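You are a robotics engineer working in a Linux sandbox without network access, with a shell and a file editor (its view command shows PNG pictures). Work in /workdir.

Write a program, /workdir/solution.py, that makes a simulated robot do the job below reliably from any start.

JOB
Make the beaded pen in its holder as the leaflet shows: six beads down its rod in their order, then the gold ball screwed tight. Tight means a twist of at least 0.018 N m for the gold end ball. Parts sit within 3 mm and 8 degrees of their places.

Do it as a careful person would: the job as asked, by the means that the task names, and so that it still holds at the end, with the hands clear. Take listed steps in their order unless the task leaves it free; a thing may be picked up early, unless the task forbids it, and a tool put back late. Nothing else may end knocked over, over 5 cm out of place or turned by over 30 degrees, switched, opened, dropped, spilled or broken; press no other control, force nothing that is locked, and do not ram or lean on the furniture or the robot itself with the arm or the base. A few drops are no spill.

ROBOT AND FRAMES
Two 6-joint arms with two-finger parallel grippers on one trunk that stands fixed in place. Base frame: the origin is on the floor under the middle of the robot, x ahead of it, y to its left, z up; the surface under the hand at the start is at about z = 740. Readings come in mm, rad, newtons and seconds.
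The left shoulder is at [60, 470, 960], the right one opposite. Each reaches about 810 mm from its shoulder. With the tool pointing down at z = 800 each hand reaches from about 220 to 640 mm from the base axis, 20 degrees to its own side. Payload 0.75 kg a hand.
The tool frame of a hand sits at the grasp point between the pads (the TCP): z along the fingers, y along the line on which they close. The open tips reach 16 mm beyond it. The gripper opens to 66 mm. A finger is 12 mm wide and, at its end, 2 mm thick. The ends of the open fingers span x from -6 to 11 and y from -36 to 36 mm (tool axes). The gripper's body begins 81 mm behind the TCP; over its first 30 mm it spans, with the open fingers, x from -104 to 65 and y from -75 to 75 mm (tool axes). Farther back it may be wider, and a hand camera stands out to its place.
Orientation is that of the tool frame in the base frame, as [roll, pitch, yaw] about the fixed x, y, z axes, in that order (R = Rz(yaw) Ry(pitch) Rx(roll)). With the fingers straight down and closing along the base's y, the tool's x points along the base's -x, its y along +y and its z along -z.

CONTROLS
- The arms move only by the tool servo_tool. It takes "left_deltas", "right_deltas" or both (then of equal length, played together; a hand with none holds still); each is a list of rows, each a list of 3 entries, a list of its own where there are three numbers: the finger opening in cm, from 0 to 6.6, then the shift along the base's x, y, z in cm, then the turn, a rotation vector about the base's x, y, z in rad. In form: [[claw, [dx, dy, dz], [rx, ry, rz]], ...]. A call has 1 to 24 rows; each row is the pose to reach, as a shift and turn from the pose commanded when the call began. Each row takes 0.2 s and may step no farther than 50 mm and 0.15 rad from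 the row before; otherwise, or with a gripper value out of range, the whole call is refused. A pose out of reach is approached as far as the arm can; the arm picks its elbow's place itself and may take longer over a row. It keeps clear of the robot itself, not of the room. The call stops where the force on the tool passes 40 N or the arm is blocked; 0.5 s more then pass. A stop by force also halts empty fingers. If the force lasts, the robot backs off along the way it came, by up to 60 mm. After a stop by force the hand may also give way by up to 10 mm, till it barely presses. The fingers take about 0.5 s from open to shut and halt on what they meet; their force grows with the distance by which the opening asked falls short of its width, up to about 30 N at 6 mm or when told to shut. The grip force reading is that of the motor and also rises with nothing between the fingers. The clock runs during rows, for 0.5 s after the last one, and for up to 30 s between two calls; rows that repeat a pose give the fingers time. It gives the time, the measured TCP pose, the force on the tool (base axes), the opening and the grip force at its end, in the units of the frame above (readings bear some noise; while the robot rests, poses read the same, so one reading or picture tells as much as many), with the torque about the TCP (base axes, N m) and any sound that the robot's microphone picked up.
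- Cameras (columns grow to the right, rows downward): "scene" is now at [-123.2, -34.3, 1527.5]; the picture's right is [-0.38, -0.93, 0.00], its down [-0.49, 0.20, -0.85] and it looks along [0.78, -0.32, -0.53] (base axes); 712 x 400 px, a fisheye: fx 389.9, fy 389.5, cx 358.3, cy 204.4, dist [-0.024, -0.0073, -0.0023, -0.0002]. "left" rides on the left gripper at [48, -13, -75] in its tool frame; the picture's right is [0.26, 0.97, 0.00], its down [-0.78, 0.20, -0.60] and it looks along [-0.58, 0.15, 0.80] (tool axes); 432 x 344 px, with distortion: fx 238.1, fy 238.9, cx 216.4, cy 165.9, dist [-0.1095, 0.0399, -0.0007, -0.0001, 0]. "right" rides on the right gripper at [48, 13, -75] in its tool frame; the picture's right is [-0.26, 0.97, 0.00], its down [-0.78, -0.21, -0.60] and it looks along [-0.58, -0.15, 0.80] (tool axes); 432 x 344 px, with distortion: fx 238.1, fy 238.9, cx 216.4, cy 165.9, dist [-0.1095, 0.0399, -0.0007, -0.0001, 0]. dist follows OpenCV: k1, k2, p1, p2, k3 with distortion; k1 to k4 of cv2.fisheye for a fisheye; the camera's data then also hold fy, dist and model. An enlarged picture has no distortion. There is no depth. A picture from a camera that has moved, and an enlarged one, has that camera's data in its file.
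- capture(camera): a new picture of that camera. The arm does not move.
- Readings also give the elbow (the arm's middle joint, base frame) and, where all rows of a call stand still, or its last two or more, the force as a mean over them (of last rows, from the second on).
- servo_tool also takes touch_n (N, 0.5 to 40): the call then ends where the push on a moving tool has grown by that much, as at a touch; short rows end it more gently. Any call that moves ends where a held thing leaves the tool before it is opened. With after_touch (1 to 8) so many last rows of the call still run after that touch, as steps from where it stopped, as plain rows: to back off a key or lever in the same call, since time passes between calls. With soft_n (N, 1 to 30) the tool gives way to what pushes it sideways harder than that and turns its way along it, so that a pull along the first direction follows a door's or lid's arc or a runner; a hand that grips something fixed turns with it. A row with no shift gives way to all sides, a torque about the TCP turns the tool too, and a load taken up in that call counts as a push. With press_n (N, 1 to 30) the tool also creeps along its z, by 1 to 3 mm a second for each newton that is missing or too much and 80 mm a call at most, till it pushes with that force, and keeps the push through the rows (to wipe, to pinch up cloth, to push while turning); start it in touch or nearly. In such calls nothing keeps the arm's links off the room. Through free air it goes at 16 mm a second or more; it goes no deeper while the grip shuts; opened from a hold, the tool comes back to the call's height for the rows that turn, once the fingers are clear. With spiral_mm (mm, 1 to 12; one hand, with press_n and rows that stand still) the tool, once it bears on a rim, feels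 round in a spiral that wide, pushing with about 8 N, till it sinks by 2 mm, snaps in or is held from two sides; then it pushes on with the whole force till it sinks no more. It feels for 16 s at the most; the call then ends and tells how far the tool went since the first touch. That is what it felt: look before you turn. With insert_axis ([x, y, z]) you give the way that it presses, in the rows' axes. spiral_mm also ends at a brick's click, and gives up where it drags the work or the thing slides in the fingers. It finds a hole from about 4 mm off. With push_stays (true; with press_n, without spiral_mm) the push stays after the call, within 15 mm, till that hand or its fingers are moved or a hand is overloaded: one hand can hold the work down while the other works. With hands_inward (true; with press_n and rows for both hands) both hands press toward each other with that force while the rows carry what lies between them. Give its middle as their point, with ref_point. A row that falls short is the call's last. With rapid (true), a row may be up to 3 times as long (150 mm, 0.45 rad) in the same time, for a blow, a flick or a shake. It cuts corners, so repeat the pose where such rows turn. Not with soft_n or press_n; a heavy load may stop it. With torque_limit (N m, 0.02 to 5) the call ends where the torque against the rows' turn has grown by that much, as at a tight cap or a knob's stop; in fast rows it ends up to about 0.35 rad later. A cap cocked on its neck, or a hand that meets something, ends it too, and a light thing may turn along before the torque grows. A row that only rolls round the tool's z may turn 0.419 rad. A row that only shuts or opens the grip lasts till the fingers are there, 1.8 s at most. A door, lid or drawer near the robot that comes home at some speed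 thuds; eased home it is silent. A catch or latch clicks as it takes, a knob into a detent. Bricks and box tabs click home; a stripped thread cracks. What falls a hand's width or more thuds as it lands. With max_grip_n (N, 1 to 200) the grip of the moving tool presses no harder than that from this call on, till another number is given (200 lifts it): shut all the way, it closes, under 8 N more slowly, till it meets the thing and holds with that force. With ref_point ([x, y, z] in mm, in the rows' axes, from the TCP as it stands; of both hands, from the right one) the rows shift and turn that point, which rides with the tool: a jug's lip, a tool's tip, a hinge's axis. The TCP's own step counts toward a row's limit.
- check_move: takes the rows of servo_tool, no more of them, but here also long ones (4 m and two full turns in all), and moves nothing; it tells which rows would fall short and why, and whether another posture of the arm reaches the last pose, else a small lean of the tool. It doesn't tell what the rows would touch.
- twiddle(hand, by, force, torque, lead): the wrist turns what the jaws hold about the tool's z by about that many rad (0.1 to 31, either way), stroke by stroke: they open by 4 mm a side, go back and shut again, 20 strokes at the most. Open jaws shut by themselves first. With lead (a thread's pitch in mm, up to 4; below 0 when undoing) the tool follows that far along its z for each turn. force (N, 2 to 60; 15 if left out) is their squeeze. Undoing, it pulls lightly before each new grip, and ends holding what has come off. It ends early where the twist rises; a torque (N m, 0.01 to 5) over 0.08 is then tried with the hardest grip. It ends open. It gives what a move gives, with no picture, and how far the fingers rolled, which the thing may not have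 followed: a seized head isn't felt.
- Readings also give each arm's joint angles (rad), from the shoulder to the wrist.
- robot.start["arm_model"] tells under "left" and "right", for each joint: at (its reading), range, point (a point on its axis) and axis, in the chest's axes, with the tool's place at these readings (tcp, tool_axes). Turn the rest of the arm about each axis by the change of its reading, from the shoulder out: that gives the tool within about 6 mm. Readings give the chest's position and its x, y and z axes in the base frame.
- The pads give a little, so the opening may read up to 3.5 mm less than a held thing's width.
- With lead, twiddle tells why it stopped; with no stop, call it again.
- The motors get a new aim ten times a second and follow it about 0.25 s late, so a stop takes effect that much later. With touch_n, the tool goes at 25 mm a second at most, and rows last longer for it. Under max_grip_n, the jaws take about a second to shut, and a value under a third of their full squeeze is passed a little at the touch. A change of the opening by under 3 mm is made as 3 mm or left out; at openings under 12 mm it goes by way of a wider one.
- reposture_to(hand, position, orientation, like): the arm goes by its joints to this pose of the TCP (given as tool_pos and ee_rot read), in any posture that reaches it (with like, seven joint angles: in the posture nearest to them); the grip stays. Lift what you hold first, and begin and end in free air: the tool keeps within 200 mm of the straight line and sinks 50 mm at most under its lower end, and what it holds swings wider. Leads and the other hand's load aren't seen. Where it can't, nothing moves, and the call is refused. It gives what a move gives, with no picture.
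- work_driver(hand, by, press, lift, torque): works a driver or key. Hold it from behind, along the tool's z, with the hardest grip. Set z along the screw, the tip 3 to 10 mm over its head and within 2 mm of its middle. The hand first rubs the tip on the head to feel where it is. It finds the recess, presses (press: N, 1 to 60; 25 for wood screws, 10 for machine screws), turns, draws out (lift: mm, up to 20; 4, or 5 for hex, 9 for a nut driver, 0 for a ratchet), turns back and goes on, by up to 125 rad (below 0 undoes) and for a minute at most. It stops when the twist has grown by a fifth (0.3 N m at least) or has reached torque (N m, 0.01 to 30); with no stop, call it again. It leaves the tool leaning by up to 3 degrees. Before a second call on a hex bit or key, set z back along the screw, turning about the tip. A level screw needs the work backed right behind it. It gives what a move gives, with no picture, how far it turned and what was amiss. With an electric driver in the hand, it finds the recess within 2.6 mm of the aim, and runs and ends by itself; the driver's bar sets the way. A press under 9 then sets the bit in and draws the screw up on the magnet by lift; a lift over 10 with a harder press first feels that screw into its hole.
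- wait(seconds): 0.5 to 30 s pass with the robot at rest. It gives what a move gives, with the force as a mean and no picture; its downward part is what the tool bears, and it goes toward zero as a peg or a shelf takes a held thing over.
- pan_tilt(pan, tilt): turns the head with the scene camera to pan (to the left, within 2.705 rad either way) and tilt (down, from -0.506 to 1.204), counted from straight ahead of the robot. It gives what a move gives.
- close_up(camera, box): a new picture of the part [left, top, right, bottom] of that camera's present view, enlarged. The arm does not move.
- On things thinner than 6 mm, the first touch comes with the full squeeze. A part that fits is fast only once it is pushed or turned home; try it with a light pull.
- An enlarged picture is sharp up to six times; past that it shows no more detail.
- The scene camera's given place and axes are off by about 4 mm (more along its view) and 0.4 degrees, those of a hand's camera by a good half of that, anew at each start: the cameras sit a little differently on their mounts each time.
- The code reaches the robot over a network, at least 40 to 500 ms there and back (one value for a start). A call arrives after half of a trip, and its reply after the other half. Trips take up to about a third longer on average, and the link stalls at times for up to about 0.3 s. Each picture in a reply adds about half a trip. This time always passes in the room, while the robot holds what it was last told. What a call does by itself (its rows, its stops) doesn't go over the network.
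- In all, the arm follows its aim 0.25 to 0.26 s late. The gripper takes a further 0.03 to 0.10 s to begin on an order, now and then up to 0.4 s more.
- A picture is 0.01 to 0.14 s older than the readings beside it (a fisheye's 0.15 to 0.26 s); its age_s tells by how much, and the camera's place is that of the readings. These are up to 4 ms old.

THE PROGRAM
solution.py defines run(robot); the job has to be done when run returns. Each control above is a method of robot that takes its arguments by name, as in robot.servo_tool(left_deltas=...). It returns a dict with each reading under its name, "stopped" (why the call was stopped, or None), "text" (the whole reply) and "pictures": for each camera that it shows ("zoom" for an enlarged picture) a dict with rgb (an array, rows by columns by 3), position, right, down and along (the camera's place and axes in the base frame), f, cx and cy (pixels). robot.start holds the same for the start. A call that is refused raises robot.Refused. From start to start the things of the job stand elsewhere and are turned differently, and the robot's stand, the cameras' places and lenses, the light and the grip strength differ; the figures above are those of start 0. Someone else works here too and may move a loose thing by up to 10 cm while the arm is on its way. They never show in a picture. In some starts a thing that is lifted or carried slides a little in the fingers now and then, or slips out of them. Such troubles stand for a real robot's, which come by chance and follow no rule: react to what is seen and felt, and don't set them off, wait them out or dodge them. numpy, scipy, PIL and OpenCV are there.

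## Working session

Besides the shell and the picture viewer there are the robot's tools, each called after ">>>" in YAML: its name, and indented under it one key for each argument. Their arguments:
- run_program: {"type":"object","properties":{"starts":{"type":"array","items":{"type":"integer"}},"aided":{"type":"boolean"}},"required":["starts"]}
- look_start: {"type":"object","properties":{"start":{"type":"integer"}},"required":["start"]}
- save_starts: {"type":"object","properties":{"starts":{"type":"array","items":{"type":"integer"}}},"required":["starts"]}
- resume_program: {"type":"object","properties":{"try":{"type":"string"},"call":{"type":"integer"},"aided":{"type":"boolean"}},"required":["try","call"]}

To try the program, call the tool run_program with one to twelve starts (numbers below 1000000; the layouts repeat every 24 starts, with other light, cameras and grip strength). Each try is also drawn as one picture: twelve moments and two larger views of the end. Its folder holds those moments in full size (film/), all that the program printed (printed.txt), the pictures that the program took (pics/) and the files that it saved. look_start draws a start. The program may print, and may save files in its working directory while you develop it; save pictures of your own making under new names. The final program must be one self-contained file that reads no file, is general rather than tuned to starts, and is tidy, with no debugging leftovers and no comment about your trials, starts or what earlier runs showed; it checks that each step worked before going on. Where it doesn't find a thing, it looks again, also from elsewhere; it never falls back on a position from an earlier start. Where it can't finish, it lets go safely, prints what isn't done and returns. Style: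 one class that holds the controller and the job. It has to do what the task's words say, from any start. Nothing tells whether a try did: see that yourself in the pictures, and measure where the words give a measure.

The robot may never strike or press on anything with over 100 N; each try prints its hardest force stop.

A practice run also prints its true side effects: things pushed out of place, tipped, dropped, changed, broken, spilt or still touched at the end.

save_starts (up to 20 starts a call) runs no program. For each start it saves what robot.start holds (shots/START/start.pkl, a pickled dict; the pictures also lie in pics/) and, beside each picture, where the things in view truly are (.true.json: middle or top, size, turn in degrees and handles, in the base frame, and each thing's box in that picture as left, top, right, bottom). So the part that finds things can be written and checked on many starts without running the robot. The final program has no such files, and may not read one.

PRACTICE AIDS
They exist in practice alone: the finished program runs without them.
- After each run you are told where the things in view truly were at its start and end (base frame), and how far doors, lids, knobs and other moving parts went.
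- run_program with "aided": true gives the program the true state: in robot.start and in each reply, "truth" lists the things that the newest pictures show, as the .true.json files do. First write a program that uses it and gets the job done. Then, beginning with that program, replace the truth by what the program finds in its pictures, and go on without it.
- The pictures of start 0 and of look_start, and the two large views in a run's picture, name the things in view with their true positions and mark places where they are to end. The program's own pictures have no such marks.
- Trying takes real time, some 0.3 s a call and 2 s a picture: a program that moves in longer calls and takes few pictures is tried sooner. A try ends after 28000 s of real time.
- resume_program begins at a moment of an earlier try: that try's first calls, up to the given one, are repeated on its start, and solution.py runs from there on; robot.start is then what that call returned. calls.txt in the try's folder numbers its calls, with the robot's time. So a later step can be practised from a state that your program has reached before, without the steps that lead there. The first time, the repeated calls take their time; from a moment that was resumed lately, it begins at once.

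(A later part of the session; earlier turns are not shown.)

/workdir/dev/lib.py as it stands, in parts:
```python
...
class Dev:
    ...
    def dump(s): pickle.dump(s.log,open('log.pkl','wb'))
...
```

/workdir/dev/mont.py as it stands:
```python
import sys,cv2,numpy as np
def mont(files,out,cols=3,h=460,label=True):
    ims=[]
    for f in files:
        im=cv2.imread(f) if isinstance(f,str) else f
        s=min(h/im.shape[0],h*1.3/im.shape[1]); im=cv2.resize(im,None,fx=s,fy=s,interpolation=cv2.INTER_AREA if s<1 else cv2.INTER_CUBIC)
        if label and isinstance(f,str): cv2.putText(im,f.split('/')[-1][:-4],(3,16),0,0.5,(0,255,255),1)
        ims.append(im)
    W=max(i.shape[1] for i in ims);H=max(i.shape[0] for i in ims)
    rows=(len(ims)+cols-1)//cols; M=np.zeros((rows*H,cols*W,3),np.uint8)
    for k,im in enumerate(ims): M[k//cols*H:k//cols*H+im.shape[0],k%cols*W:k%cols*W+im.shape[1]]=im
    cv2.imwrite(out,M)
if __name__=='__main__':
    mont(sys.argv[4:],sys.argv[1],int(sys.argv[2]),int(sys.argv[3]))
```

```bash
cd /workdir
cat > dev/core0.py <<'EOF'
from types import SimpleNamespace as Record
import cv2
import numpy as np
from scipy.spatial.transform import Rotation

UP = np.array([0.0, 0.0, 1.0])
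TABLE = 740.0
SHOULDER = {"left": np.array([60.0, 470.0, 960.0]), "right": np.array([60.0, -470.0, 960.0])}
SIDE = {"left": -1, "right": 1}
UPPER_ARM, FOREARM, HAND, ELBOW_KINK = 305.85, 300.0, 199.7, 0.196
JOINT_LOW = np.array([-2.9, -1.2, 0.15, -2.6, 0.25, -2.95])
JOINT_HIGH = np.array([2.9, 1.19, 2.6, 2.6, 2.1, 2.95])
PARKED = np.array([0.15, -0.05, 1.45, 0.0, 1.3, 0.0])

def unit(v):
    return np.asarray(v, float) / np.linalg.norm(v)

def turn(axis, angle):
    c, s = np.cos(angle), np.sin(angle)
    return np.array({"x": [[1, 0, 0], [0, c, -s], [0, s, c]], "y": [[c, 0, s], [0, 1, 0], [-s, 0, c]],
                     "z": [[c, -s, 0], [s, c, 0], [0, 0, 1]]}[axis], float)

def rotvec(R):
    return Rotation.from_matrix(R).as_rotvec()

def leaning(heading, tilt):
    return turn("z", heading) @ turn("y", -tilt) @ np.diag([-1.0, 1.0, -1.0])

def forward(hand, q):
    s = SIDE[hand]
    waist = turn("z", s * q[0])
    fore = waist @ turn("y", q[1] + q[2] - np.pi / 2)
    elbow = SHOULDER[hand] + waist @ turn("y", q[1] + ELBOW_KINK) @ UP * UPPER_ARM
    R = fore @ turn("x", s * q[3]) @ turn("y", q[4]) @ turn("x", s * q[5]) @ turn("y", np.pi / 2)
    return elbow + FOREARM * fore[:, 0] + HAND * R[:, 2], R, elbow

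def inverse(hand, p, R):
    w = p - HAND * R[:, 2] - SHOULDER[hand]
    span, heading = np.linalg.norm(w), np.arctan2(w[1], w[0])
    if not 150 < span < UPPER_ARM + FOREARM:
        return None
    bend = np.pi - np.arccos((UPPER_ARM**2 + FOREARM**2 - span**2) / (2 * UPPER_ARM * FOREARM))
    lift = np.arccos(w[2] / span) - np.arccos((UPPER_ARM**2 + span**2 - FOREARM**2) / (2 * UPPER_ARM * span))
    M = (turn("z", heading) @ turn("y", lift + bend - np.pi / 2)).T @ R
    swing, flex = np.arctan2(M[1, 2], -M[2, 2]), np.arccos(np.clip(M[0, 2], -1, 1))
    N = (turn("x", swing) @ turn("y", flex)).T @ M
    s = SIDE[hand]
    return np.array([s * heading, lift - ELBOW_KINK, bend + ELBOW_KINK, s * swing, flex, s * np.arctan2(N[1, 0], -N[2, 0])])

def comfortable(q):
    return q is not None and np.all(q > JOINT_LOW) and np.all(q < JOINT_HIGH) and q[2] > ELBOW_KINK + 0.33

def hand_spheres(hand, opening):
    fingers = []
    for back in (1, 5, 10, 17, 26, 38, 52, 66):
        r = min(1 + 0.23 * back, 13)
        spread = max(6 + 0.31 * back - r, 0)
        fingers += [(3 + i * spread, side * (opening / 2 + r), 16 - back, r) for i in (-1, 0, 1) for side in (-1, 1)]
    body = [(3 + x, y, -93, 17) for x in (-7, 7) for y in range(-60, 61, 20)]
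    body += [(48, 13 * SIDE[hand], -75, 15), (30, 10 * SIDE[hand], -85, 9), (-45, 0, -125, 18)]
    body += [(x, y, z, 20) for x, z in ((-72, -120), (-96, -108)) for y in (-7, 7)]
    body += [(0, 0, z, 34) for z in (-122, -148, -174, -200)]
    return np.array(fingers), np.array(body, float)

def gap(spheres, obstacles):
    """obstacle rows: x, y, half length, half width, yaw, corner radius, top"""
    if not len(obstacles):
        return np.inf
    o = np.asarray(obstacles, float)
    d = spheres[:, None, :2] - o[:, :2]
    c, s = np.cos(o[:, 4]), np.sin(o[:, 4])
    a, b = np.abs(d[..., 0] * c + d[..., 1] * s) - o[:, 2], np.abs(d[..., 1] * c - d[..., 0] * s) - o[:, 3]
    beside = np.hypot(np.maximum(a, 0), np.maximum(b, 0)) + np.minimum(np.maximum(a, b), 0) - o[:, 5]
    above = spheres[:, 2:3] - o[:, 6]
    apart = np.hypot(np.maximum(beside, 0), np.maximum(above, 0)) + np.minimum(np.maximum(beside, above), 0)
    return float((apart - spheres[:, 3:4]).min())

def project(pic, points):
    d = np.asarray(points, float) - pic["position"]
    x = np.stack([d @ pic["right"], d @ pic["down"]], -1) / (d @ pic["along"])[..., None]
    r = np.linalg.norm(x, axis=-1, keepdims=True) + 1e-12
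    if pic.get("model") == "fisheye":
        t = np.arctan(r)
        x = x * t / r * (1 + sum(k * t ** (2 * i + 2) for i, k in enumerate(pic["dist"])))
    elif pic.get("model") == "radial":
        x = x * (1 + pic["dist"][0] * r**2 + pic["dist"][1] * r**4)
    return x * [pic["f"], pic.get("fy", pic["f"])] + [pic["cx"], pic["cy"]]

class Core:
    def __init__(self, robot):
        self.robot = robot
        self.reading = robot.start
        self.aim = {h: self.joints(h) for h in SIDE}
        self.opening = {h: 66.0 for h in SIDE}
        self.views = dict(robot.start["pictures"])
        self.mount = {}
        for h in SIDE:
            p, R = self.pose(h)
            v = self.views[h]
            self.mount[h] = {k: (v[k] - p * (k == "position")) @ R for k in ("position", "right", "down", "along")}
        self.obstacles = []

    def pose(self, hand):
        return np.array(self.reading[hand + "_tool_pos"]), Rotation.from_euler("xyz", self.reading[hand + "_ee_rot"]).as_matrix()

    def joints(self, hand):
        return np.array(self.reading[hand + "_joint angles"])[[0, 1, 3, 4, 5, 6]]

    def play(self, scripts, **options):
        n = max(len(s) for s in scripts.values())
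        for first in range(0, n, 24):
            rows = {}
            for hand, script in scripts.items():
                p0, R0, _ = forward(hand, self.aim[hand])
                rows[hand + "_deltas"] = []
                for i in range(first, min(first + 24, n)):
                    self.aim[hand], self.opening[hand] = script[min(i, len(script) - 1)]
                    p, R, _ = forward(hand, self.aim[hand])
                    rows[hand + "_deltas"].append([self.opening[hand] / 10, ((p - p0) / 10).tolist(), rotvec(R @ R0.T).tolist()])
            self.reading = self.robot.servo_tool(**rows, **options)
            if self.reading["stopped"] or any("out of reach" in key for key in self.reading):
                print("stopped", self.reading["stopped"], [k for k in self.reading if "reach" in k])
                self.aim.update({h: self.joints(h) for h in scripts})
                return False
        return True

    def script(self, hand, stops, pace=44.0, opening=None):
        stops = [self.aim[hand], *stops]
        qs = np.concatenate([np.linspace(a, b, 20) for a, b in zip(stops, stops[1:])])
        poses = [forward(hand, q) for q in qs]
        cost = [max(np.linalg.norm(b[0] - a[0]) / pace, np.linalg.norm(rotvec(b[1] @ a[1].T)) / 0.135) + 1e-9
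                for a, b in zip(poses, poses[1:])]
        done = np.concatenate([[0], np.cumsum(cost)])
        marks = np.linspace(0, done[-1], int(done[-1]) + 2)[1:]
        opening = self.opening[hand] if opening is None else opening
        return [(np.array([np.interp(m, done, qs[:, j]) for j in range(6)]), opening) for m in marks]

    def placed(self, hand, q, opening):
        p, R, elbow = forward(hand, q)
        fingers, body = (np.c_[p + s[:, :3] @ R.T, s[:, 3]] for s in hand_spheres(hand, opening))
        wrist = p - HAND * R[:, 2]
        arm = [(*(wrist + (elbow - wrist) * t), 42) for t in (0.13, 0.27, 0.42, 0.6)]
        return fingers, np.vstack([body, arm])

    def route(self, hand, goal, opening):
        start, best = self.aim[hand], None
        def raised(q, by):
            return q + by * np.array([0, -1, 0, 0, 0.6, 0])
        def needed(q, z):
            return max(z - forward(hand, q)[0][2], 0) / 480
        options = [[goal]]
        for z in (850, 985):
            a, b = raised(start, needed(start, z)), raised(goal, needed(goal, z))
            options += [[a, goal], [b, goal], [a, b, goal]]
        def room(q):
            return gap(np.vstack(self.placed(hand, q, opening)), self.obstacles + [(0, 0, 9e3, 9e3, 0, 0, TABLE)])
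        ends = room(start), room(goal)
        for stops in options:
            qs = np.concatenate([np.linspace(a, b, int(np.abs(b - a).max() / 0.05) + 2) for a, b in zip([start] + stops, stops)])
            ps = np.array([forward(hand, q)[0] for q in qs])
            wanted = np.minimum(30, np.minimum(ends[0] - 1 + 0.1 * np.linalg.norm(ps - ps[0], axis=1), ends[1] - 1 + 0.1 * np.linalg.norm(ps - ps[-1], axis=1)))
            spare = min(room(q) - w for q, w in zip(qs, wanted))
            if spare >= 0:
                return stops
            if best is None or spare > best[0]:
                best = spare, stops
        print("tight route", best[0])
        return best[1]

    def travel(self, hand, goal, opening=None, pace=44.0):
        opening = self.opening[hand] if opening is None else opening
        return self.play({hand: self.script(hand, self.route(hand, goal, opening), pace, opening)})

    def look(self, camera, centre, radius):
        view = self.views[camera]
        if camera != "scene":
            p, R = self.pose(camera)
            view = dict(view, **{k: R @ v + p * (k == "position") for k, v in self.mount[camera].items()})
        u = project(view, centre)
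        half = radius * view["f"] / np.linalg.norm(centre - view["position"])
        h, w = view["rgb"].shape[:2]
        half = min(half, h / 2)
        u = np.clip(u, half, [w - half, h - half])
        reply = self.robot.close_up(camera=camera, box=[float(x) for x in (*(u - half), *(u + half))])
        self.last = reply
        return reply["pictures"]["zoom"]
EOF
cat > solution.py <<'EOF'
import sys,pickle; sys.path.insert(0,'/workdir/dev')
from core0 import *
NAMES=['white round bead','teal faceted bead','black flat bead','pink ribbed bead','yellow flat bead','purple round bead','gold end ball']
def run(robot):
    c=Core(robot); log=[]; truth={}
    def keep(name,reply,key,**k):
        pic=dict(reply['pictures'][key]); pic['png']=cv2.imencode('.png',pic.pop('rgb')[:,:,::-1])[1]
        for t in reply.get('truth') or []:
            truth[t['name']+(str(t['centre'][1]//200) if 'board' in t['name'] else '')]=t
        log.append(dict(name=name,pic=pic,read={a:b for a,b in c.reading.items() if a not in('pictures','text','truth','arm_model')},truth=reply.get('truth'),aim=dict(c.aim),**k))
    def snap(cam,name,**k):
        r=robot.capture(camera=cam); keep(name,r,cam,cam=cam,**k)
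        if cam=='scene': c.views[cam]=r['pictures'][cam]
    def zoom(cam,P,rad,name,**k): c.look(cam,np.array(P,float),rad); keep(name,c.last,'zoom',cam=cam,**k)
    robot.pan_tilt(pan=0.03,tilt=0.85)
    c.play({h:c.script(h,[PARKED],opening=36) for h in SIDE})
    snap('scene','scene')
    for i,y in enumerate((260,-180)): zoom('scene',[480,y,745],290,'tile%d'%i)
    pen=np.array(truth['pink pen blank']['centre']); tip=np.array([pen[0],pen[1],913.])
    zoom('scene',pen,150,'pen')
    def obstacles(skip):
        o=[(pen[0],pen[1],0,0,0,8,916),(pen[0],pen[1],0,0,0,20,796),(pen[0],pen[1],25,45,0,0,750),(pen[0]+1250,0,1000,2000,0,0,1010)]
        for n,t in truth.items():
            if 'board' in n: o.append((*t['centre'][:2],80,52,np.radians(t['yaw']),0,752))
            elif n!=skip and('bead' in n or 'ball' in n): o.append((*t['centre'][:2],0,0,0,t['size'][0]/2,t['foot_top_z'][1]))
        return o
    c.obstacles=obstacles('')
    plan={'left':[],'right':[]}
    for n in NAMES:
        b=np.array(truth[n]['centre']); best=None; obs=obstacles(n); low=[o for o in obs if o[6]>b[2]-5]
        for h in SIDE:
            rad=np.arctan2(*(b-SHOULDER[h])[1::-1])
            for da in np.radians(np.arange(-90,91,15)):
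                for tilt in np.radians([10,20,25,30,35,40]):
                    R=leaning(rad+da,tilt); p=b-R@[3,0,11]; q=inverse(h,p,R); q1=inverse(h,p-45*R[:,2],R); q2=inverse(h,p+24*UP,R)
                    if not(comfortable(q) and comfortable(q1) and comfortable(q2)): continue
                    f,bd=c.placed(h,q,36); gf,gb=gap(f,low),gap(bd,obs)
                    cost=abs(da)+3*abs(tilt-0.52)+max(8-gf,0)*0.5+max(28-gb,0)*0.2+2*max(0.45-q[4],0)+max(0.8-q[2],0)
                    if best is None or cost<best[0]: best=cost,h,q1,q2,np.degrees(da),np.degrees(tilt),gf,gb
        print(n[:6],best[1],np.round([best[0],*best[4:]],1))
        if best[-1]>12: plan[best[1]].append((n,b,best[2],best[3]))
    for h in SIDE:
        for op in (36,16):
            c.play({h:[(c.aim[h],op)]*3}); p,R=c.pose(h); zoom(h,p+R@[3,0,5],32,'fing%d'%op)
        for n,b,q1,q2 in plan[h]:
            c.travel(h,q1,36); snap(h,'full_'+n[:4]); zoom(h,b,38,'far_'+n[:4],part=n)
            c.play({h:c.script(h,[q2])}); zoom(h,b,30,'near_'+n[:4],part=n)
        rad=np.arctan2(*(tip-SHOULDER[h])[1::-1]); R=leaning(rad,0.52); p=tip+35*UP-R@[3,0,11]; q=inverse(h,p,R)
        if comfortable(q):
            c.travel(h,q,18); snap(h,'full_rod')
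            for k,roll in enumerate((0,-0.7,0.7,0)):
                c.play({h:c.script(h,[q+[0,0,0,0,0,roll]])}); zoom(h,tip-20*UP,45,'rod%d'%k)
            for k,y in enumerate((-22,22)):
                c.play({h:c.script(h,[inverse(h,p+R[:,1]*y,R)])}); zoom(h,tip-20*UP,45,'rod%d'%(k+4))
        c.travel(h,PARKED)
    pickle.dump((log,truth),open('log.pkl','wb'))
EOF
```

```text
(no output)
```

>>> run_program:
  starts: [0,1,2,3,4,5,6,7,8,9,10,11]
  aided: true

```text
start 0: the program crashed; ended at 5 s after 5 calls; force stops 0; side effects: none; picture: runs/018_start0/film.png
truly, at the start (base frame, mm): white round bead middle [358.0, 69.0, 748.0], turned -112.0 degrees; teal faceted bead middle [498.0, 46.0, 747.0], turned 81.0 degrees; black flat bead middle [497.0, -178.0, 763.0], turned -100.0 degrees; pink ribbed bead middle [568.0, 269.0, 751.0], turned -20.0 degrees; yellow flat bead middle [447.0, -142.0, 763.0], turned -100.0 degrees; purple round bead middle [428.0, 247.0, 748.0], turned 2.0 degrees; gold end ball middle [548.0, 152.0, 760.0], turned -100.0 degrees; pink pen blank middle [475.0, -40.0, 829.0], turned -90.0 degrees; bead board middle [536.0, 163.0, 752.0], turned -110.0 degrees; blue faceted bead middle [572.0, 179.0, 765.0], turned -110.0 degrees; red round bead middle [429.0, -249.0, 766.0], turned -100.0 degrees; bead board middle [465.0, -200.0, 752.0], turned -100.0 degrees; green ribbed bead middle [488.0, -232.0, 769.0], turned -100.0 degrees
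truly, at the end (base frame, mm): white round bead middle [358.0, 69.0, 748.0], turned -112.0 degrees; teal faceted bead middle [498.0, 46.0, 747.0], turned 81.0 degrees; black flat bead middle [497.0, -178.0, 763.0], turned -100.0 degrees; pink ribbed bead middle [568.0, 269.0, 751.0], turned -20.0 degrees; yellow flat bead middle [447.0, -142.0, 763.0], turned -100.0 degrees; purple round bead middle [428.0, 247.0, 748.0], turned 2.0 degrees; gold end ball middle [548.0, 152.0, 760.0], turned -100.0 degrees; white supply box middle [550.0, 460.0, 767.0], turned -87.0 degrees; brown supply box middle [560.0, -540.0, 767.0], turned -94.0 degrees; red round bead middle [429.0, -249.0, 766.0], turned -100.0 degrees; green ribbed bead middle [488.0, -232.0, 769.0], turned -100.0 degrees; bead board middle [465.0, -200.0, 752.0], turned -100.0 degrees; blue faceted bead middle [572.0, 179.0, 765.0], turned -110.0 degrees
Traceback (most recent call last):
  File "solution.py", line 19, in run
    pen=np.array(truth['pink pen blank']['centre']); tip=np.array([pen[0],pen[1],913.])
                 ~~~~~^^^^^^^^^^^^^^^^^^
KeyError: 'pink pen blank'

start 1: the program ran to its end; ended at 72 s after 66 calls; force stops 0; side effects: none; picture: runs/018_start1/film.png
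truly, at the start (base frame, mm): white round bead middle [328.0, -77.0, 749.0], turned 128.0 degrees; black flat bead middle [453.0, 11.0, 763.0], turned -79.0 degrees; pink ribbed bead middle [618.0, 179.0, 751.0], turned -121.0 degrees; yellow flat bead middle [393.0, 27.0, 763.0], turned -79.0 degrees; purple round bead middle [417.0, 261.0, 748.0], turned 157.0 degrees; gold end ball middle [456.0, 342.0, 748.0], turned 30.0 degrees; red round bead middle [413.0, -79.0, 766.0], turned -79.0 degrees; green ribbed bead middle [463.0, -42.0, 769.0], turned -79.0 degrees; bead board middle [430.0, -21.0, 752.0], turned -79.0 degrees; blue faceted bead middle [553.0, 372.0, 765.0], turned -90.0 degrees; bead board middle [525.0, 345.0, 752.0], turned -90.0 degrees; brown supply box middle [610.0, -340.0, 767.0], turned -94.0 degrees
truly, at the end (base frame, mm): teal faceted bead middle [583.0, 106.0, 747.0], turned -39.0 degrees; black flat bead middle [453.0, 11.0, 763.0], turned -79.0 degrees; pink ribbed bead middle [618.0, 179.0, 751.0], turned -121.0 degrees; yellow flat bead middle [393.0, 27.0, 763.0], turned -79.0 degrees; bead board middle [525.0, 345.0, 752.0], turned -90.0 degrees; brown supply box middle [610.0, -340.0, 767.0], turned -94.0 degrees; pink pen blank middle [525.0, 160.0, 829.0], turned -90.0 degrees
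white  left [ 0.1  0.  30.  59.3 59.2]
teal f left [ 7.8 60.  40.  -0.3 17.8]
black  right [ 0.   0.  30.  17.8 62.6]
pink r left [  1.1 -45.   35.   31.2  29.4]
yellow right [ 0.1  0.  30.  28.1 47.4]
purple left [  0.8 -30.   30.   32.7  61.9]
gold e left [ 0.9 15.  40.   8.3 57.5]
tight route -1.0654445396165713

start 2: the program crashed; ended at 5 s after 5 calls; force stops 0; side effects: none; picture: runs/018_start2/film.png
truly, at the start (base frame, mm): white round bead middle [574.0, 86.0, 748.0], turned -33.0 degrees; teal faceted bead middle [415.0, 234.0, 747.0], turned 158.0 degrees; black flat bead middle [533.0, -154.0, 763.0], turned -64.0 degrees; pink ribbed bead middle [651.0, 104.0, 751.0], turned 24.0 degrees; yellow flat bead middle [470.0, -155.0, 763.0], turned -64.0 degrees; gold end ball middle [412.0, 198.0, 748.0], turned -9.0 degrees; pink pen blank middle [525.0, 10.0, 829.0], turned -90.0 degrees; bead board middle [520.0, -191.0, 752.0], turned -64.0 degrees; red round bead middle [519.0, -252.0, 766.0], turned -64.0 degrees; green ribbed bead middle [557.0, -203.0, 769.0], turned -64.0 degrees; bead board middle [525.0, 195.0, 752.0], turned -90.0 degrees; blue faceted bead middle [553.0, 222.0, 765.0], turned -90.0 degrees
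truly, at the end (base frame, mm): white round bead middle [574.0, 86.0, 748.0], turned -33.0 degrees; teal faceted bead middle [415.0, 234.0, 747.0], turned 158.0 degrees; black flat bead middle [533.0, -154.0, 763.0], turned -64.0 degrees; pink ribbed bead middle [651.0, 104.0, 751.0], turned 24.0 degrees; yellow flat bead middle [470.0, -155.0, 763.0], turned -64.0 degrees; purple round bead middle [478.0, 60.0, 748.0], turned -136.0 degrees; gold end ball middle [412.0, 198.0, 748.0], turned -9.0 degrees; white supply box middle [600.0, 510.0, 767.0], turned -87.0 degrees; brown supply box middle [610.0, -490.0, 767.0], turned -94.0 degrees; red round bead middle [519.0, -252.0, 766.0], turned -64.0 degrees; blue faceted bead middle [553.0, 222.0, 765.0], turned -90.0 degrees; green ribbed bead middle [557.0, -203.0, 769.0], turned -64.0 degrees; bead board middle [525.0, 195.0, 752.0], turned -90.0 degrees; bead board middle [520.0, -191.0, 752.0], turned -64.0 degrees
Traceback (most recent call last):
  File "solution.py", line 19, in run
    pen=np.array(truth['pink pen blank']['centre']); tip=np.array([pen[0],pen[1],913.])
                 ~~~~~^^^^^^^^^^^^^^^^^^
KeyError: 'pink pen blank'

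start 3: the program crashed; ended at 5 s after 5 calls; force stops 0; side effects: none; picture: runs/018_start3/film.png
truly, at the start (base frame, mm): white round bead middle [423.0, 52.0, 749.0], turned -47.0 degrees; teal faceted bead middle [463.0, 375.0, 747.0], turned 102.0 degrees; black flat bead middle [549.0, -145.0, 763.0], turned -102.0 degrees; pink ribbed bead middle [617.0, 127.0, 751.0], turned 36.0 degrees; yellow flat bead middle [500.0, -107.0, 763.0], turned -102.0 degrees; purple round bead middle [400.0, -33.0, 748.0], turned 105.0 degrees; gold end ball middle [601.0, 272.0, 748.0], turned 33.0 degrees; red round bead middle [477.0, -213.0, 766.0], turned -102.0 degrees; green ribbed bead middle [538.0, -198.0, 769.0], turned -102.0 degrees; bead board middle [516.0, -166.0, 752.0], turned -102.0 degrees; pink pen blank middle [525.0, 60.0, 829.0], turned -90.0 degrees; brown supply box middle [610.0, -440.0, 767.0], turned -94.0 degrees; bead board middle [525.0, 245.0, 752.0], turned -90.0 degrees; blue faceted bead middle [553.0, 272.0, 765.0], turned -90.0 degrees
truly, at the end (base frame, mm): white round bead middle [423.0, 52.0, 749.0], turned -47.0 degrees; teal faceted bead middle [463.0, 375.0, 747.0], turned 102.0 degrees; black flat bead middle [549.0, -145.0, 763.0], turned -102.0 degrees; pink ribbed bead middle [617.0, 127.0, 751.0], turned 36.0 degrees; yellow flat bead middle [500.0, -107.0, 763.0], turned -102.0 degrees; purple round bead middle [400.0, -33.0, 748.0], turned 105.0 degrees; gold end ball middle [601.0, 272.0, 748.0], turned 33.0 degrees; brown supply box middle [610.0, -440.0, 767.0], turned -94.0 degrees; blue faceted bead middle [553.0, 272.0, 765.0], turned -90.0 degrees; red round bead middle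 [477.0, -213.0, 766.0], turned -102.0 degrees; white supply box middle [600.0, 560.0, 767.0], turned -87.0 degrees; bead board middle [525.0, 245.0, 752.0], turned -90.0 degrees; green ribbed bead middle [538.0, -198.0, 769.0], turned -102.0 degrees
Traceback (most recent call last):
  File "solution.py", line 19, in run
    pen=np.array(truth['pink pen blank']['centre']); tip=np.array([pen[0],pen[1],913.])
                 ~~~~~^^^^^^^^^^^^^^^^^^
KeyError: 'pink pen blank'

start 4: the program crashed; ended at 4 s after 5 calls; force stops 0; side effects: none; picture: runs/018_start4/film.png
truly, at the start (base frame, mm): white round bead middle [382.0, -209.0, 748.0], turned -68.0 degrees; black flat bead middle [561.0, -220.0, 763.0], turned -66.0 degrees; pink ribbed bead middle [538.0, -104.0, 751.0], turned -39.0 degrees; yellow flat bead middle [499.0, -218.0, 763.0], turned -66.0 degrees; purple round bead middle [538.0, 18.0, 748.0], turned -65.0 degrees; gold end ball middle [429.0, 252.0, 748.0], turned 66.0 degrees; pink pen blank middle [475.0, -40.0, 829.0], turned -90.0 degrees; bead board middle [539.0, 129.0, 752.0], turned -121.0 degrees; blue faceted bead middle [577.0, 138.0, 765.0], turned -121.0 degrees; red round bead middle [543.0, -316.0, 766.0], turned -66.0 degrees; bead board middle [546.0, -256.0, 752.0], turned -66.0 degrees; green ribbed bead middle [583.0, -269.0, 769.0], turned -66.0 degrees
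truly, at the end (base frame, mm): white round bead middle [382.0, -209.0, 748.0], turned -68.0 degrees; black flat bead middle [561.0, -220.0, 763.0], turned -66.0 degrees; pink ribbed bead middle [538.0, -104.0, 751.0], turned -39.0 degrees; yellow flat bead middle [499.0, -218.0, 763.0], turned -66.0 degrees; purple round bead middle [538.0, 18.0, 748.0], turned -65.0 degrees; gold end ball middle [429.0, 252.0, 748.0], turned 66.0 degrees; red round bead middle [543.0, -316.0, 766.0], turned -66.0 degrees; white supply box middle [550.0, 460.0, 767.0], turned -87.0 degrees; brown supply box middle [560.0, -540.0, 767.0], turned -94.0 degrees; green ribbed bead middle [583.0, -269.0, 769.0], turned -66.0 degrees; bead board middle [546.0, -256.0, 752.0], turned -66.0 degrees
Traceback (most recent call last):
  File "solution.py", line 19, in run
    pen=np.array(truth['pink pen blank']['centre']); tip=np.array([pen[0],pen[1],913.])
                 ~~~~~^^^^^^^^^^^^^^^^^^
KeyError: 'pink pen blank'

start 5: the program crashed; ended at 5 s after 5 calls; force stops 0; side effects: none; picture: runs/018_start5/film.png
truly, at the start (base frame, mm): teal faceted bead middle [376.0, 23.0, 747.0], turned -12.0 degrees; black flat bead middle [427.0, -120.0, 763.0], turned -61.0 degrees; pink ribbed bead middle [352.0, 130.0, 751.0], turned -67.0 degrees; yellow flat bead middle [365.0, -124.0, 763.0], turned -61.0 degrees; purple round bead middle [399.0, 157.0, 748.0], turned 141.0 degrees; gold end ball middle [554.0, 229.0, 748.0], turned 86.0 degrees; blue faceted bead middle [481.0, 251.0, 765.0], turned -83.0 degrees; bead board middle [456.0, 221.0, 752.0], turned -83.0 degrees; green ribbed bead middle [454.0, -167.0, 769.0], turned -61.0 degrees;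 pink pen blank middle [475.0, 60.0, 829.0], turned -90.0 degrees; red round bead middle [418.0, -218.0, 766.0], turned -61.0 degrees; bead board middle [416.0, -157.0, 752.0], turned -61.0 degrees
truly, at the end (base frame, mm): white round bead middle [580.0, 55.0, 748.0], turned -48.0 degrees; teal faceted bead middle [376.0, 23.0, 747.0], turned -12.0 degrees; black flat bead middle [427.0, -120.0, 763.0], turned -61.0 degrees; pink ribbed bead middle [352.0, 130.0, 751.0], turned -67.0 degrees; yellow flat bead middle [365.0, -124.0, 763.0], turned -61.0 degrees; purple round bead middle [399.0, 157.0, 748.0], turned 141.0 degrees; gold end ball middle [554.0, 229.0, 748.0], turned 86.0 degrees; brown supply box middle [560.0, -440.0, 767.0], turned -94.0 degrees; blue faceted bead middle [481.0, 251.0, 765.0], turned -83.0 degrees; white supply box middle [550.0, 560.0, 767.0], turned -87.0 degrees; red round bead middle [418.0, -218.0, 766.0], turned -61.0 degrees; bead board middle [456.0, 221.0, 752.0], turned -83.0 degrees; green ribbed bead middle [454.0, -167.0, 769.0], turned -61.0 degrees
Traceback (most recent call last):
  File "solution.py", line 19, in run
    pen=np.array(truth['pink pen blank']['centre']); tip=np.array([pen[0],pen[1],913.])
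                 ~~~~~^^^^^^^^^^^^^^^^^^
KeyError: 'pink pen blank'

start 6: the program crashed; ended at 6 s after 5 calls; force stops 0; side effects: none; picture: runs/018_start6/film.png
truly, at the start (base frame, mm): white round bead middle [578.0, -120.0, 748.0], turned 9.0 degrees; teal faceted bead middle [533.0, 12.0, 747.0], turned -83.0 degrees; black flat bead middle [507.0, -175.0, 763.0], turned -87.0 degrees; pink ribbed bead middle [369.0, -3.0, 751.0], turned 70.0 degrees; yellow flat bead middle [449.0, -151.0, 763.0], turned -87.0 degrees; purple round bead middle [392.0, -119.0, 748.0], turned -156.0 degrees; gold end ball middle [370.0, 134.0, 748.0], turned -102.0 degrees; red round bead middle [455.0, -259.0, 766.0], turned -87.0 degrees; green ribbed bead middle [509.0, -229.0, 769.0], turned -87.0 degrees; bead board middle [480.0, -203.0, 752.0], turned -87.0 degrees; pink pen blank middle [475.0, -40.0, 829.0], turned -90.0 degrees; bead board middle [475.0, 145.0, 752.0], turned -90.0 degrees; blue faceted bead middle [503.0, 172.0, 765.0], turned -90.0 degrees
truly, at the end (base frame, mm): white round bead middle [578.0, -120.0, 748.0], turned 9.0 degrees; teal faceted bead middle [533.0, 12.0, 747.0], turned -83.0 degrees; black flat bead middle [507.0, -175.0, 763.0], turned -87.0 degrees; pink ribbed bead middle [369.0, -3.0, 751.0], turned 70.0 degrees; yellow flat bead middle [449.0, -151.0, 763.0], turned -87.0 degrees; purple round bead middle [392.0, -119.0, 748.0], turned -156.0 degrees; gold end ball middle [370.0, 134.0, 748.0], turned -102.0 degrees; white supply box middle [550.0, 460.0, 767.0], turned -87.0 degrees; red round bead middle [455.0, -259.0, 766.0], turned -87.0 degrees; brown supply box middle [560.0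, -540.0, 767.0], turned -94.0 degrees; green ribbed bead middle [509.0, -229.0, 769.0], turned -87.0 degrees; bead board middle [480.0, -203.0, 752.0], turned -87.0 degrees; blue faceted bead middle [503.0, 172.0, 765.0], turned -90.0 degrees
Traceback (most recent call last):
  File "solution.py", line 19, in run
    pen=np.array(truth['pink pen blank']['centre']); tip=np.array([pen[0],pen[1],913.])
                 ~~~~~^^^^^^^^^^^^^^^^^^
KeyError: 'pink pen blank'

start 7: the program ran to its end; ended at 59 s after 65 calls; force stops 0; side effects: none; picture: runs/018_start7/film.png
truly, at the start (base frame, mm): white round bead middle [559.0, -213.0, 748.0], turned -66.0 degrees; teal faceted bead middle [567.0, 53.0, 747.0], turned -125.0 degrees; black flat bead middle [426.0, -262.0, 763.0], turned -64.0 degrees; yellow flat bead middle [364.0, -262.0, 763.0], turned -64.0 degrees; purple round bead middle [380.0, 165.0, 748.0], turned 60.0 degrees; gold end ball middle [455.0, 162.0, 748.0], turned -90.0 degrees; blue faceted bead middle [503.0, 72.0, 765.0], turned -90.0 degrees; bead board middle [475.0, 45.0, 752.0], turned -90.0 degrees; pink pen blank middle [475.0, -140.0, 829.0], turned -90.0 degrees; red round bead middle [412.0, -359.0, 766.0], turned -64.0 degrees; green ribbed bead middle [450.0, -310.0, 769.0], turned -64.0 degrees; bead board middle [413.0, -298.0, 752.0], turned -64.0 degrees
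truly, at the end (base frame, mm): white round bead middle [559.0, -213.0, 748.0], turned -66.0 degrees; teal faceted bead middle [567.0, 53.0, 747.0], turned -125.0 degrees; pink ribbed bead middle [599.0, -107.0, 751.0], turned -178.0 degrees; gold end ball middle [455.0, 162.0, 748.0], turned -90.0 degrees; white supply box middle [550.0, 360.0, 767.0], turned -87.0 degrees; bead board middle [413.0, -298.0, 752.0], turned -64.0 degrees; pink pen blank middle [475.0, -140.0, 829.0], turned -90.0 degrees; brown supply box middle [560.0, -640.0, 767.0], turned -94.0 degrees; leaflet middle [771.0, -220.0, 873.0], turned -87.0 degrees
white  right [ 0.5 15.  30.  30.  35.3]
teal f left [  0.    0.   30.  100.2  67.3]
black  right [  0.8 -30.   30.   18.3  34.2]
pink r right [ 0.7 15.  25.  46.8 27.2]
yellow right [  0.8 -30.   30.   46.6  65.6]
purple right [ 0.6  0.  40.  44.1 97.1]
gold e left [ 0.6  0.  20.  30.2 46. ]
tight route -1.898245860009668

start 8: the program crashed; ended at 5 s after 5 calls; force stops 0; side effects: none; picture: runs/018_start8/film.png
truly, at the start (base frame, mm): white round bead middle [385.0, 72.0, 748.0], turned 173.0 degrees; teal faceted bead middle [435.0, 216.0, 747.0], turned -169.0 degrees; pink ribbed bead middle [528.0, 132.0, 751.0], turned -123.0 degrees; yellow flat bead middle [463.0, -94.0, 763.0], turned -68.0 degrees; purple round bead middle [408.0, -13.0, 748.0], turned -71.0 degrees; gold end ball middle [396.0, 129.0, 748.0], turned 121.0 degrees; pink pen blank middle [475.0, 60.0, 829.0], turned -90.0 degrees; red round bead middle [504.0, -195.0, 766.0], turned -68.0 degrees; green ribbed bead middle [546.0, -149.0, 769.0], turned -68.0 degrees; bead board middle [510.0, -134.0, 752.0], turned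 -68.0 degrees; bead board middle [492.0, 254.0, 752.0], turned -77.0 degrees; blue faceted bead middle [513.0, 287.0, 765.0], turned -77.0 degrees; brown supply box middle [560.0, -440.0, 767.0], turned -94.0 degrees
truly, at the end (base frame, mm): white round bead middle [385.0, 72.0, 748.0], turned 173.0 degrees; teal faceted bead middle [435.0, 216.0, 747.0], turned -169.0 degrees; black flat bead middle [525.0, -99.0, 763.0], turned -68.0 degrees; pink ribbed bead middle [528.0, 132.0, 751.0], turned -123.0 degrees; yellow flat bead middle [463.0, -94.0, 763.0], turned -68.0 degrees; purple round bead middle [408.0, -13.0, 748.0], turned -71.0 degrees; gold end ball middle [396.0, 129.0, 748.0], turned 121.0 degrees; brown supply box middle [560.0, -440.0, 767.0], turned -94.0 degrees; blue faceted bead middle [513.0, 287.0, 765.0], turned -77.0 degrees; white supply box middle [550.0, 560.0, 767.0], turned -87.0 degrees; bead board middle [492.0, 254.0, 752.0], turned -77.0 degrees; red round bead middle [504.0, -195.0, 766.0], turned -68.0 degrees; green ribbed bead middle [546.0, -149.0, 769.0], turned -68.0 degrees
Traceback (most recent call last):
  File "solution.py", line 19, in run
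    pen=np.array(truth['pink pen blank']['centre']); tip=np.array([pen[0],pen[1],913.])
                 ~~~~~^^^^^^^^^^^^^^^^^^
KeyError: 'pink pen blank'

start 9: the program crashed; ended at 5 s after 5 calls; force stops 0; side effects: none; picture: runs/018_start9/film.png
truly, at the start (base frame, mm): white round bead middle [401.0, -14.0, 748.0], turned -176.0 degrees; teal faceted bead middle [515.0, 142.0, 747.0], turned -144.0 degrees; black flat bead middle [546.0, -73.0, 763.0], turned -60.0 degrees; pink ribbed bead middle [592.0, 148.0, 751.0], turned 51.0 degrees; yellow flat bead middle [484.0, -77.0, 763.0], turned -60.0 degrees; purple round bead middle [438.0, 140.0, 748.0], turned -179.0 degrees; gold end ball middle [492.0, 350.0, 748.0], turned -139.0 degrees; blue faceted bead middle [553.0, 272.0, 765.0], turned -90.0 degrees; bead board middle [525.0, 245.0, 752.0], turned -90.0 degrees; pink pen blank middle [525.0, 60.0, 829.0], turned -90.0 degrees; red round bead middle [537.0, -171.0, 766.0], turned -60.0 degrees; bead board middle [535.0, -111.0, 752.0], turned -60.0 degrees; green ribbed bead middle [573.0, -120.0, 769.0], turned -60.0 degrees
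truly, at the end (base frame, mm): white round bead middle [401.0, -14.0, 748.0], turned -176.0 degrees; teal faceted bead middle [515.0, 142.0, 747.0], turned -144.0 degrees; black flat bead middle [546.0, -73.0, 763.0], turned -60.0 degrees; pink ribbed bead middle [592.0, 148.0, 751.0], turned 51.0 degrees; yellow flat bead middle [484.0, -77.0, 763.0], turned -60.0 degrees; purple round bead middle [438.0, 140.0, 748.0], turned -179.0 degrees; gold end ball middle [492.0, 350.0, 748.0], turned -139.0 degrees; brown supply box middle [610.0, -440.0, 767.0], turned -94.0 degrees; blue faceted bead middle [553.0, 272.0, 765.0], turned -90.0 degrees; white supply box middle [600.0, 560.0, 767.0], turned -87.0 degrees; bead board middle [525.0, 245.0, 752.0], turned -90.0 degrees; red round bead middle [537.0, -171.0, 766.0], turned -60.0 degrees
Traceback (most recent call last):
  File "solution.py", line 19, in run
    pen=np.array(truth['pink pen blank']['centre']); tip=np.array([pen[0],pen[1],913.])
                 ~~~~~^^^^^^^^^^^^^^^^^^
KeyError: 'pink pen blank'

start 10: the program crashed; ended at 6 s after 5 calls; force stops 0; side effects: none; picture: runs/018_start10/film.png
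truly, at the start (base frame, mm): white round bead middle [480.0, -80.0, 748.0], turned -98.0 degrees; teal faceted bead middle [565.0, 61.0, 747.0], turned 21.0 degrees; black flat bead middle [452.0, -170.0, 763.0], turned -95.0 degrees; pink ribbed bead middle [450.0, 320.0, 751.0], turned 12.0 degrees; yellow flat bead middle [399.0, -139.0, 763.0], turned -95.0 degrees; purple round bead middle [475.0, 77.0, 748.0], turned -52.0 degrees; red round bead middle [390.0, -247.0, 766.0], turned -95.0 degrees; green ribbed bead middle [448.0, -224.0, 769.0], turned -95.0 degrees; bead board middle [422.0, -195.0, 752.0], turned -95.0 degrees; pink pen blank middle [475.0, 10.0, 829.0], turned -90.0 degrees; bead board middle [475.0, 195.0, 752.0], turned -90.0 degrees; blue faceted bead middle [503.0, 222.0, 765.0], turned -90.0 degrees
truly, at the end (base frame, mm): white round bead middle [480.0, -80.0, 748.0], turned -98.0 degrees; teal faceted bead middle [565.0, 61.0, 747.0], turned 21.0 degrees; black flat bead middle [452.0, -170.0, 763.0], turned -95.0 degrees; pink ribbed bead middle [450.0, 320.0, 751.0], turned 12.0 degrees; yellow flat bead middle [399.0, -139.0, 763.0], turned -95.0 degrees; purple round bead middle [475.0, 77.0, 748.0], turned -52.0 degrees; brown supply box middle [560.0, -490.0, 767.0], turned -94.0 degrees; white supply box middle [550.0, 510.0, 767.0], turned -87.0 degrees; green ribbed bead middle [448.0, -224.0, 769.0], turned -95.0 degrees; red round bead middle [390.0, -247.0, 766.0], turned -95.0 degrees; blue faceted bead middle [503.0, 222.0, 765.0], turned -90.0 degrees; bead board middle [422.0, -195.0, 752.0], turned -95.0 degrees; bead board middle [475.0, 195.0, 752.0], turned -90.0 degrees
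Traceback (most recent call last):
  File "solution.py", line 19, in run
    pen=np.array(truth['pink pen blank']['centre']); tip=np.array([pen[0],pen[1],913.])
                 ~~~~~^^^^^^^^^^^^^^^^^^
KeyError: 'pink pen blank'

start 11: the program crashed; ended at 5 s after 5 calls; force stops 0; side effects: none; picture: runs/018_start11/film.png
truly, at the start (base frame, mm): teal faceted bead middle [428.0, -32.0, 747.0], turned -82.0 degrees; black flat bead middle [411.0, -182.0, 763.0], turned -127.0 degrees; pink ribbed bead middle [576.0, 169.0, 751.0], turned 28.0 degrees; yellow flat bead middle [383.0, -127.0, 763.0], turned -127.0 degrees; purple round bead middle [379.0, 32.0, 748.0], turned 69.0 degrees; gold end ball middle [466.0, 85.0, 748.0], turned -54.0 degrees; pink pen blank middle [475.0, 10.0, 829.0], turned -90.0 degrees; bead board middle [475.0, 195.0, 752.0], turned -90.0 degrees; blue faceted bead middle [503.0, 222.0, 765.0], turned -90.0 degrees; red round bead middle [318.0, -213.0, 766.0], turned -127.0 degrees; green ribbed bead middle [379.0, -226.0, 769.0], turned -127.0 degrees; bead board middle [373.0, -187.0, 752.0], turned -127.0 degrees
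truly, at the end (base frame, mm): white round bead middle [485.0, -57.0, 748.0], turned -84.0 degrees; teal faceted bead middle [428.0, -32.0, 747.0], turned -82.0 degrees; black flat bead middle [411.0, -182.0, 763.0], turned -127.0 degrees; pink ribbed bead middle [576.0, 169.0, 751.0], turned 28.0 degrees; yellow flat bead middle [383.0, -127.0, 763.0], turned -127.0 degrees; purple round bead middle [379.0, 32.0, 748.0], turned 69.0 degrees; gold end ball middle [466.0, 85.0, 748.0], turned -54.0 degrees; brown supply box middle [560.0, -490.0, 767.0], turned -94.0 degrees; white supply box middle [550.0, 510.0, 767.0], turned -87.0 degrees; blue faceted bead middle [503.0, 222.0, 765.0], turned -90.0 degrees; green ribbed bead middle [379.0, -226.0, 769.0], turned -127.0 degrees; bead board middle [475.0, 195.0, 752.0], turned -90.0 degrees; red round bead middle [318.0, -213.0, 766.0], turned -127.0 degrees
Traceback (most recent call last):
  File "solution.py", line 19, in run
    pen=np.array(truth['pink pen blank']['centre']); tip=np.array([pen[0],pen[1],913.])
                 ~~~~~^^^^^^^^^^^^^^^^^^
KeyError: 'pink pen blank'
```

```bash
cd /workdir; ls runs/018_start0/pics; python3 dev/mont.py /tmp/m.png 3 560 runs/018_start0/pics/00[1-9]*.png runs/018_start3/pics/00[1-9]*.png
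```

```text
000_left.json
000_left.png
000_right.json
000_right.png
000_scene.json
000_scene.png
003_scene.json
003_scene.png
004_zoom.json
004_zoom.png
005_zoom.json
005_zoom.png
```

View /tmp/m.png

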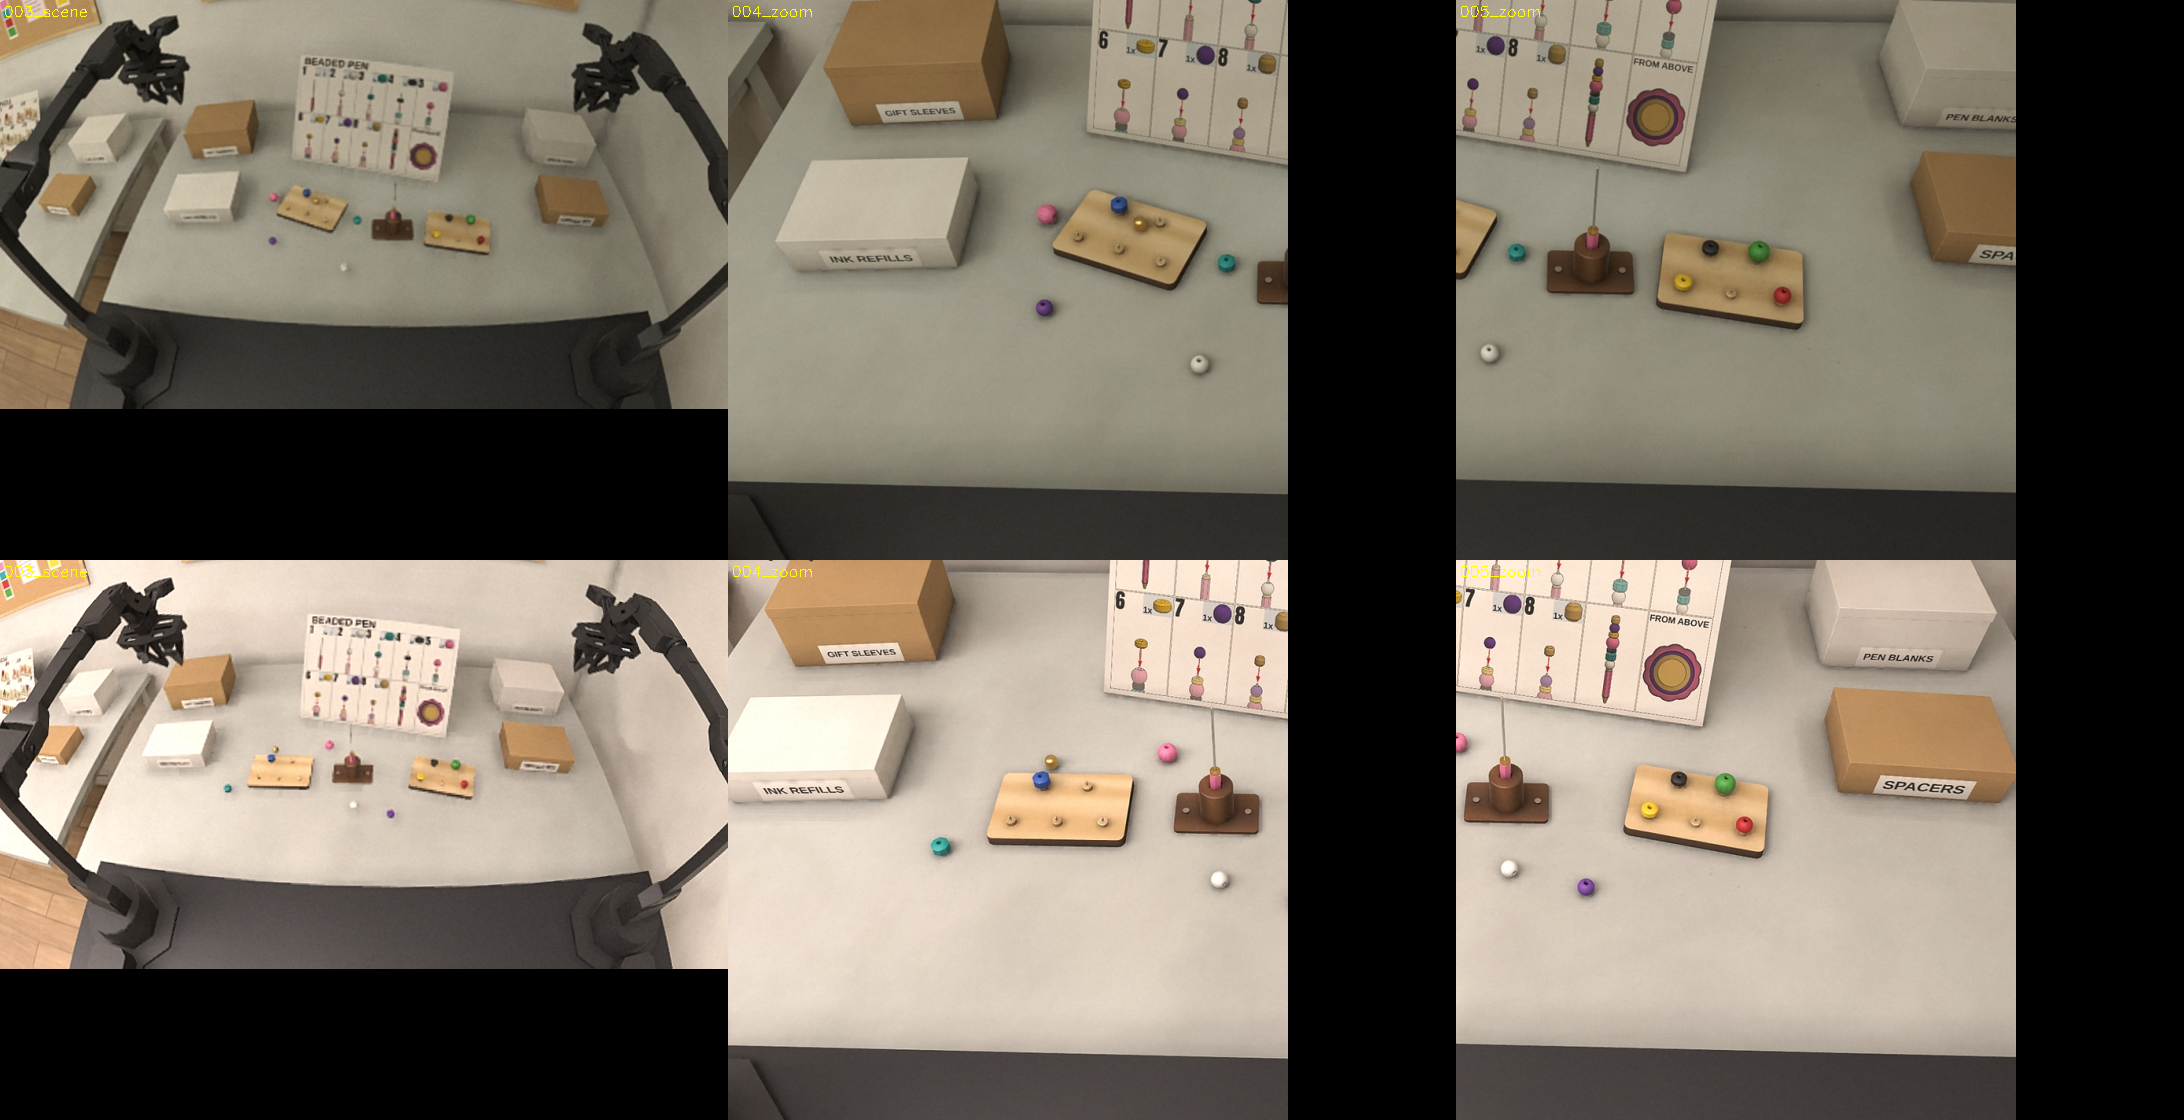

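```bash
cd /workdir; cat > dev/data.py <<'EOF'
import pickle,cv2,numpy as np,sys
sys.path.insert(0,'/workdir/dev')
from scipy.spatial.transform import Rotation
def load(d):
    log,truth=pickle.load(open('/workdir/runs/%s/log.pkl'%d,'rb'))
    return log,truth
def pic(e):
    p=dict(e['pic']); p['rgb']=cv2.imdecode(p.pop('png'),1)[:,:,::-1].copy(); return p
def pose(e,h=None):
    h=h or e['cam']; return np.array(e['read'][h+'_tool_pos']),Rotation.from_euler('xyz',e['read'][h+'_ee_rot']).as_matrix()
def sheet(ims,cols,h,out='/tmp/m.png'):
    t=[]
    for name,im in ims:
        im=cv2.resize(im,(int(im.shape[1]*h/im.shape[0]),h),interpolation=cv2.INTER_AREA if im.shape[0]>h else cv2.INTER_CUBIC)
        im=np.ascontiguousarray(im[:,:,::-1]); cv2.putText(im,name,(3,13),0,0.45,(0,255,255),1); t.append(im)
    w=max(i.shape[1] for i in t); rows=-(-len(t)//cols); M=np.zeros((rows*h,cols*w,3),np.uint8)
    for k,i in enumerate(t): M[k//cols*h:k//cols*h+h,k%cols*w:k%cols*w+i.shape[1]]=i
    cv2.imwrite(out,M)
EOF
python3 - <<'EOF'
import sys; sys.path.insert(0,'dev')
from data import *
log,truth=load('018_start7')
sheet([(e['name'],pic(e)['rgb']) for e in log if e['name'][:3] in('far','nea','rod','fin')],6,320)
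EOF
```

```text
(no output)
```

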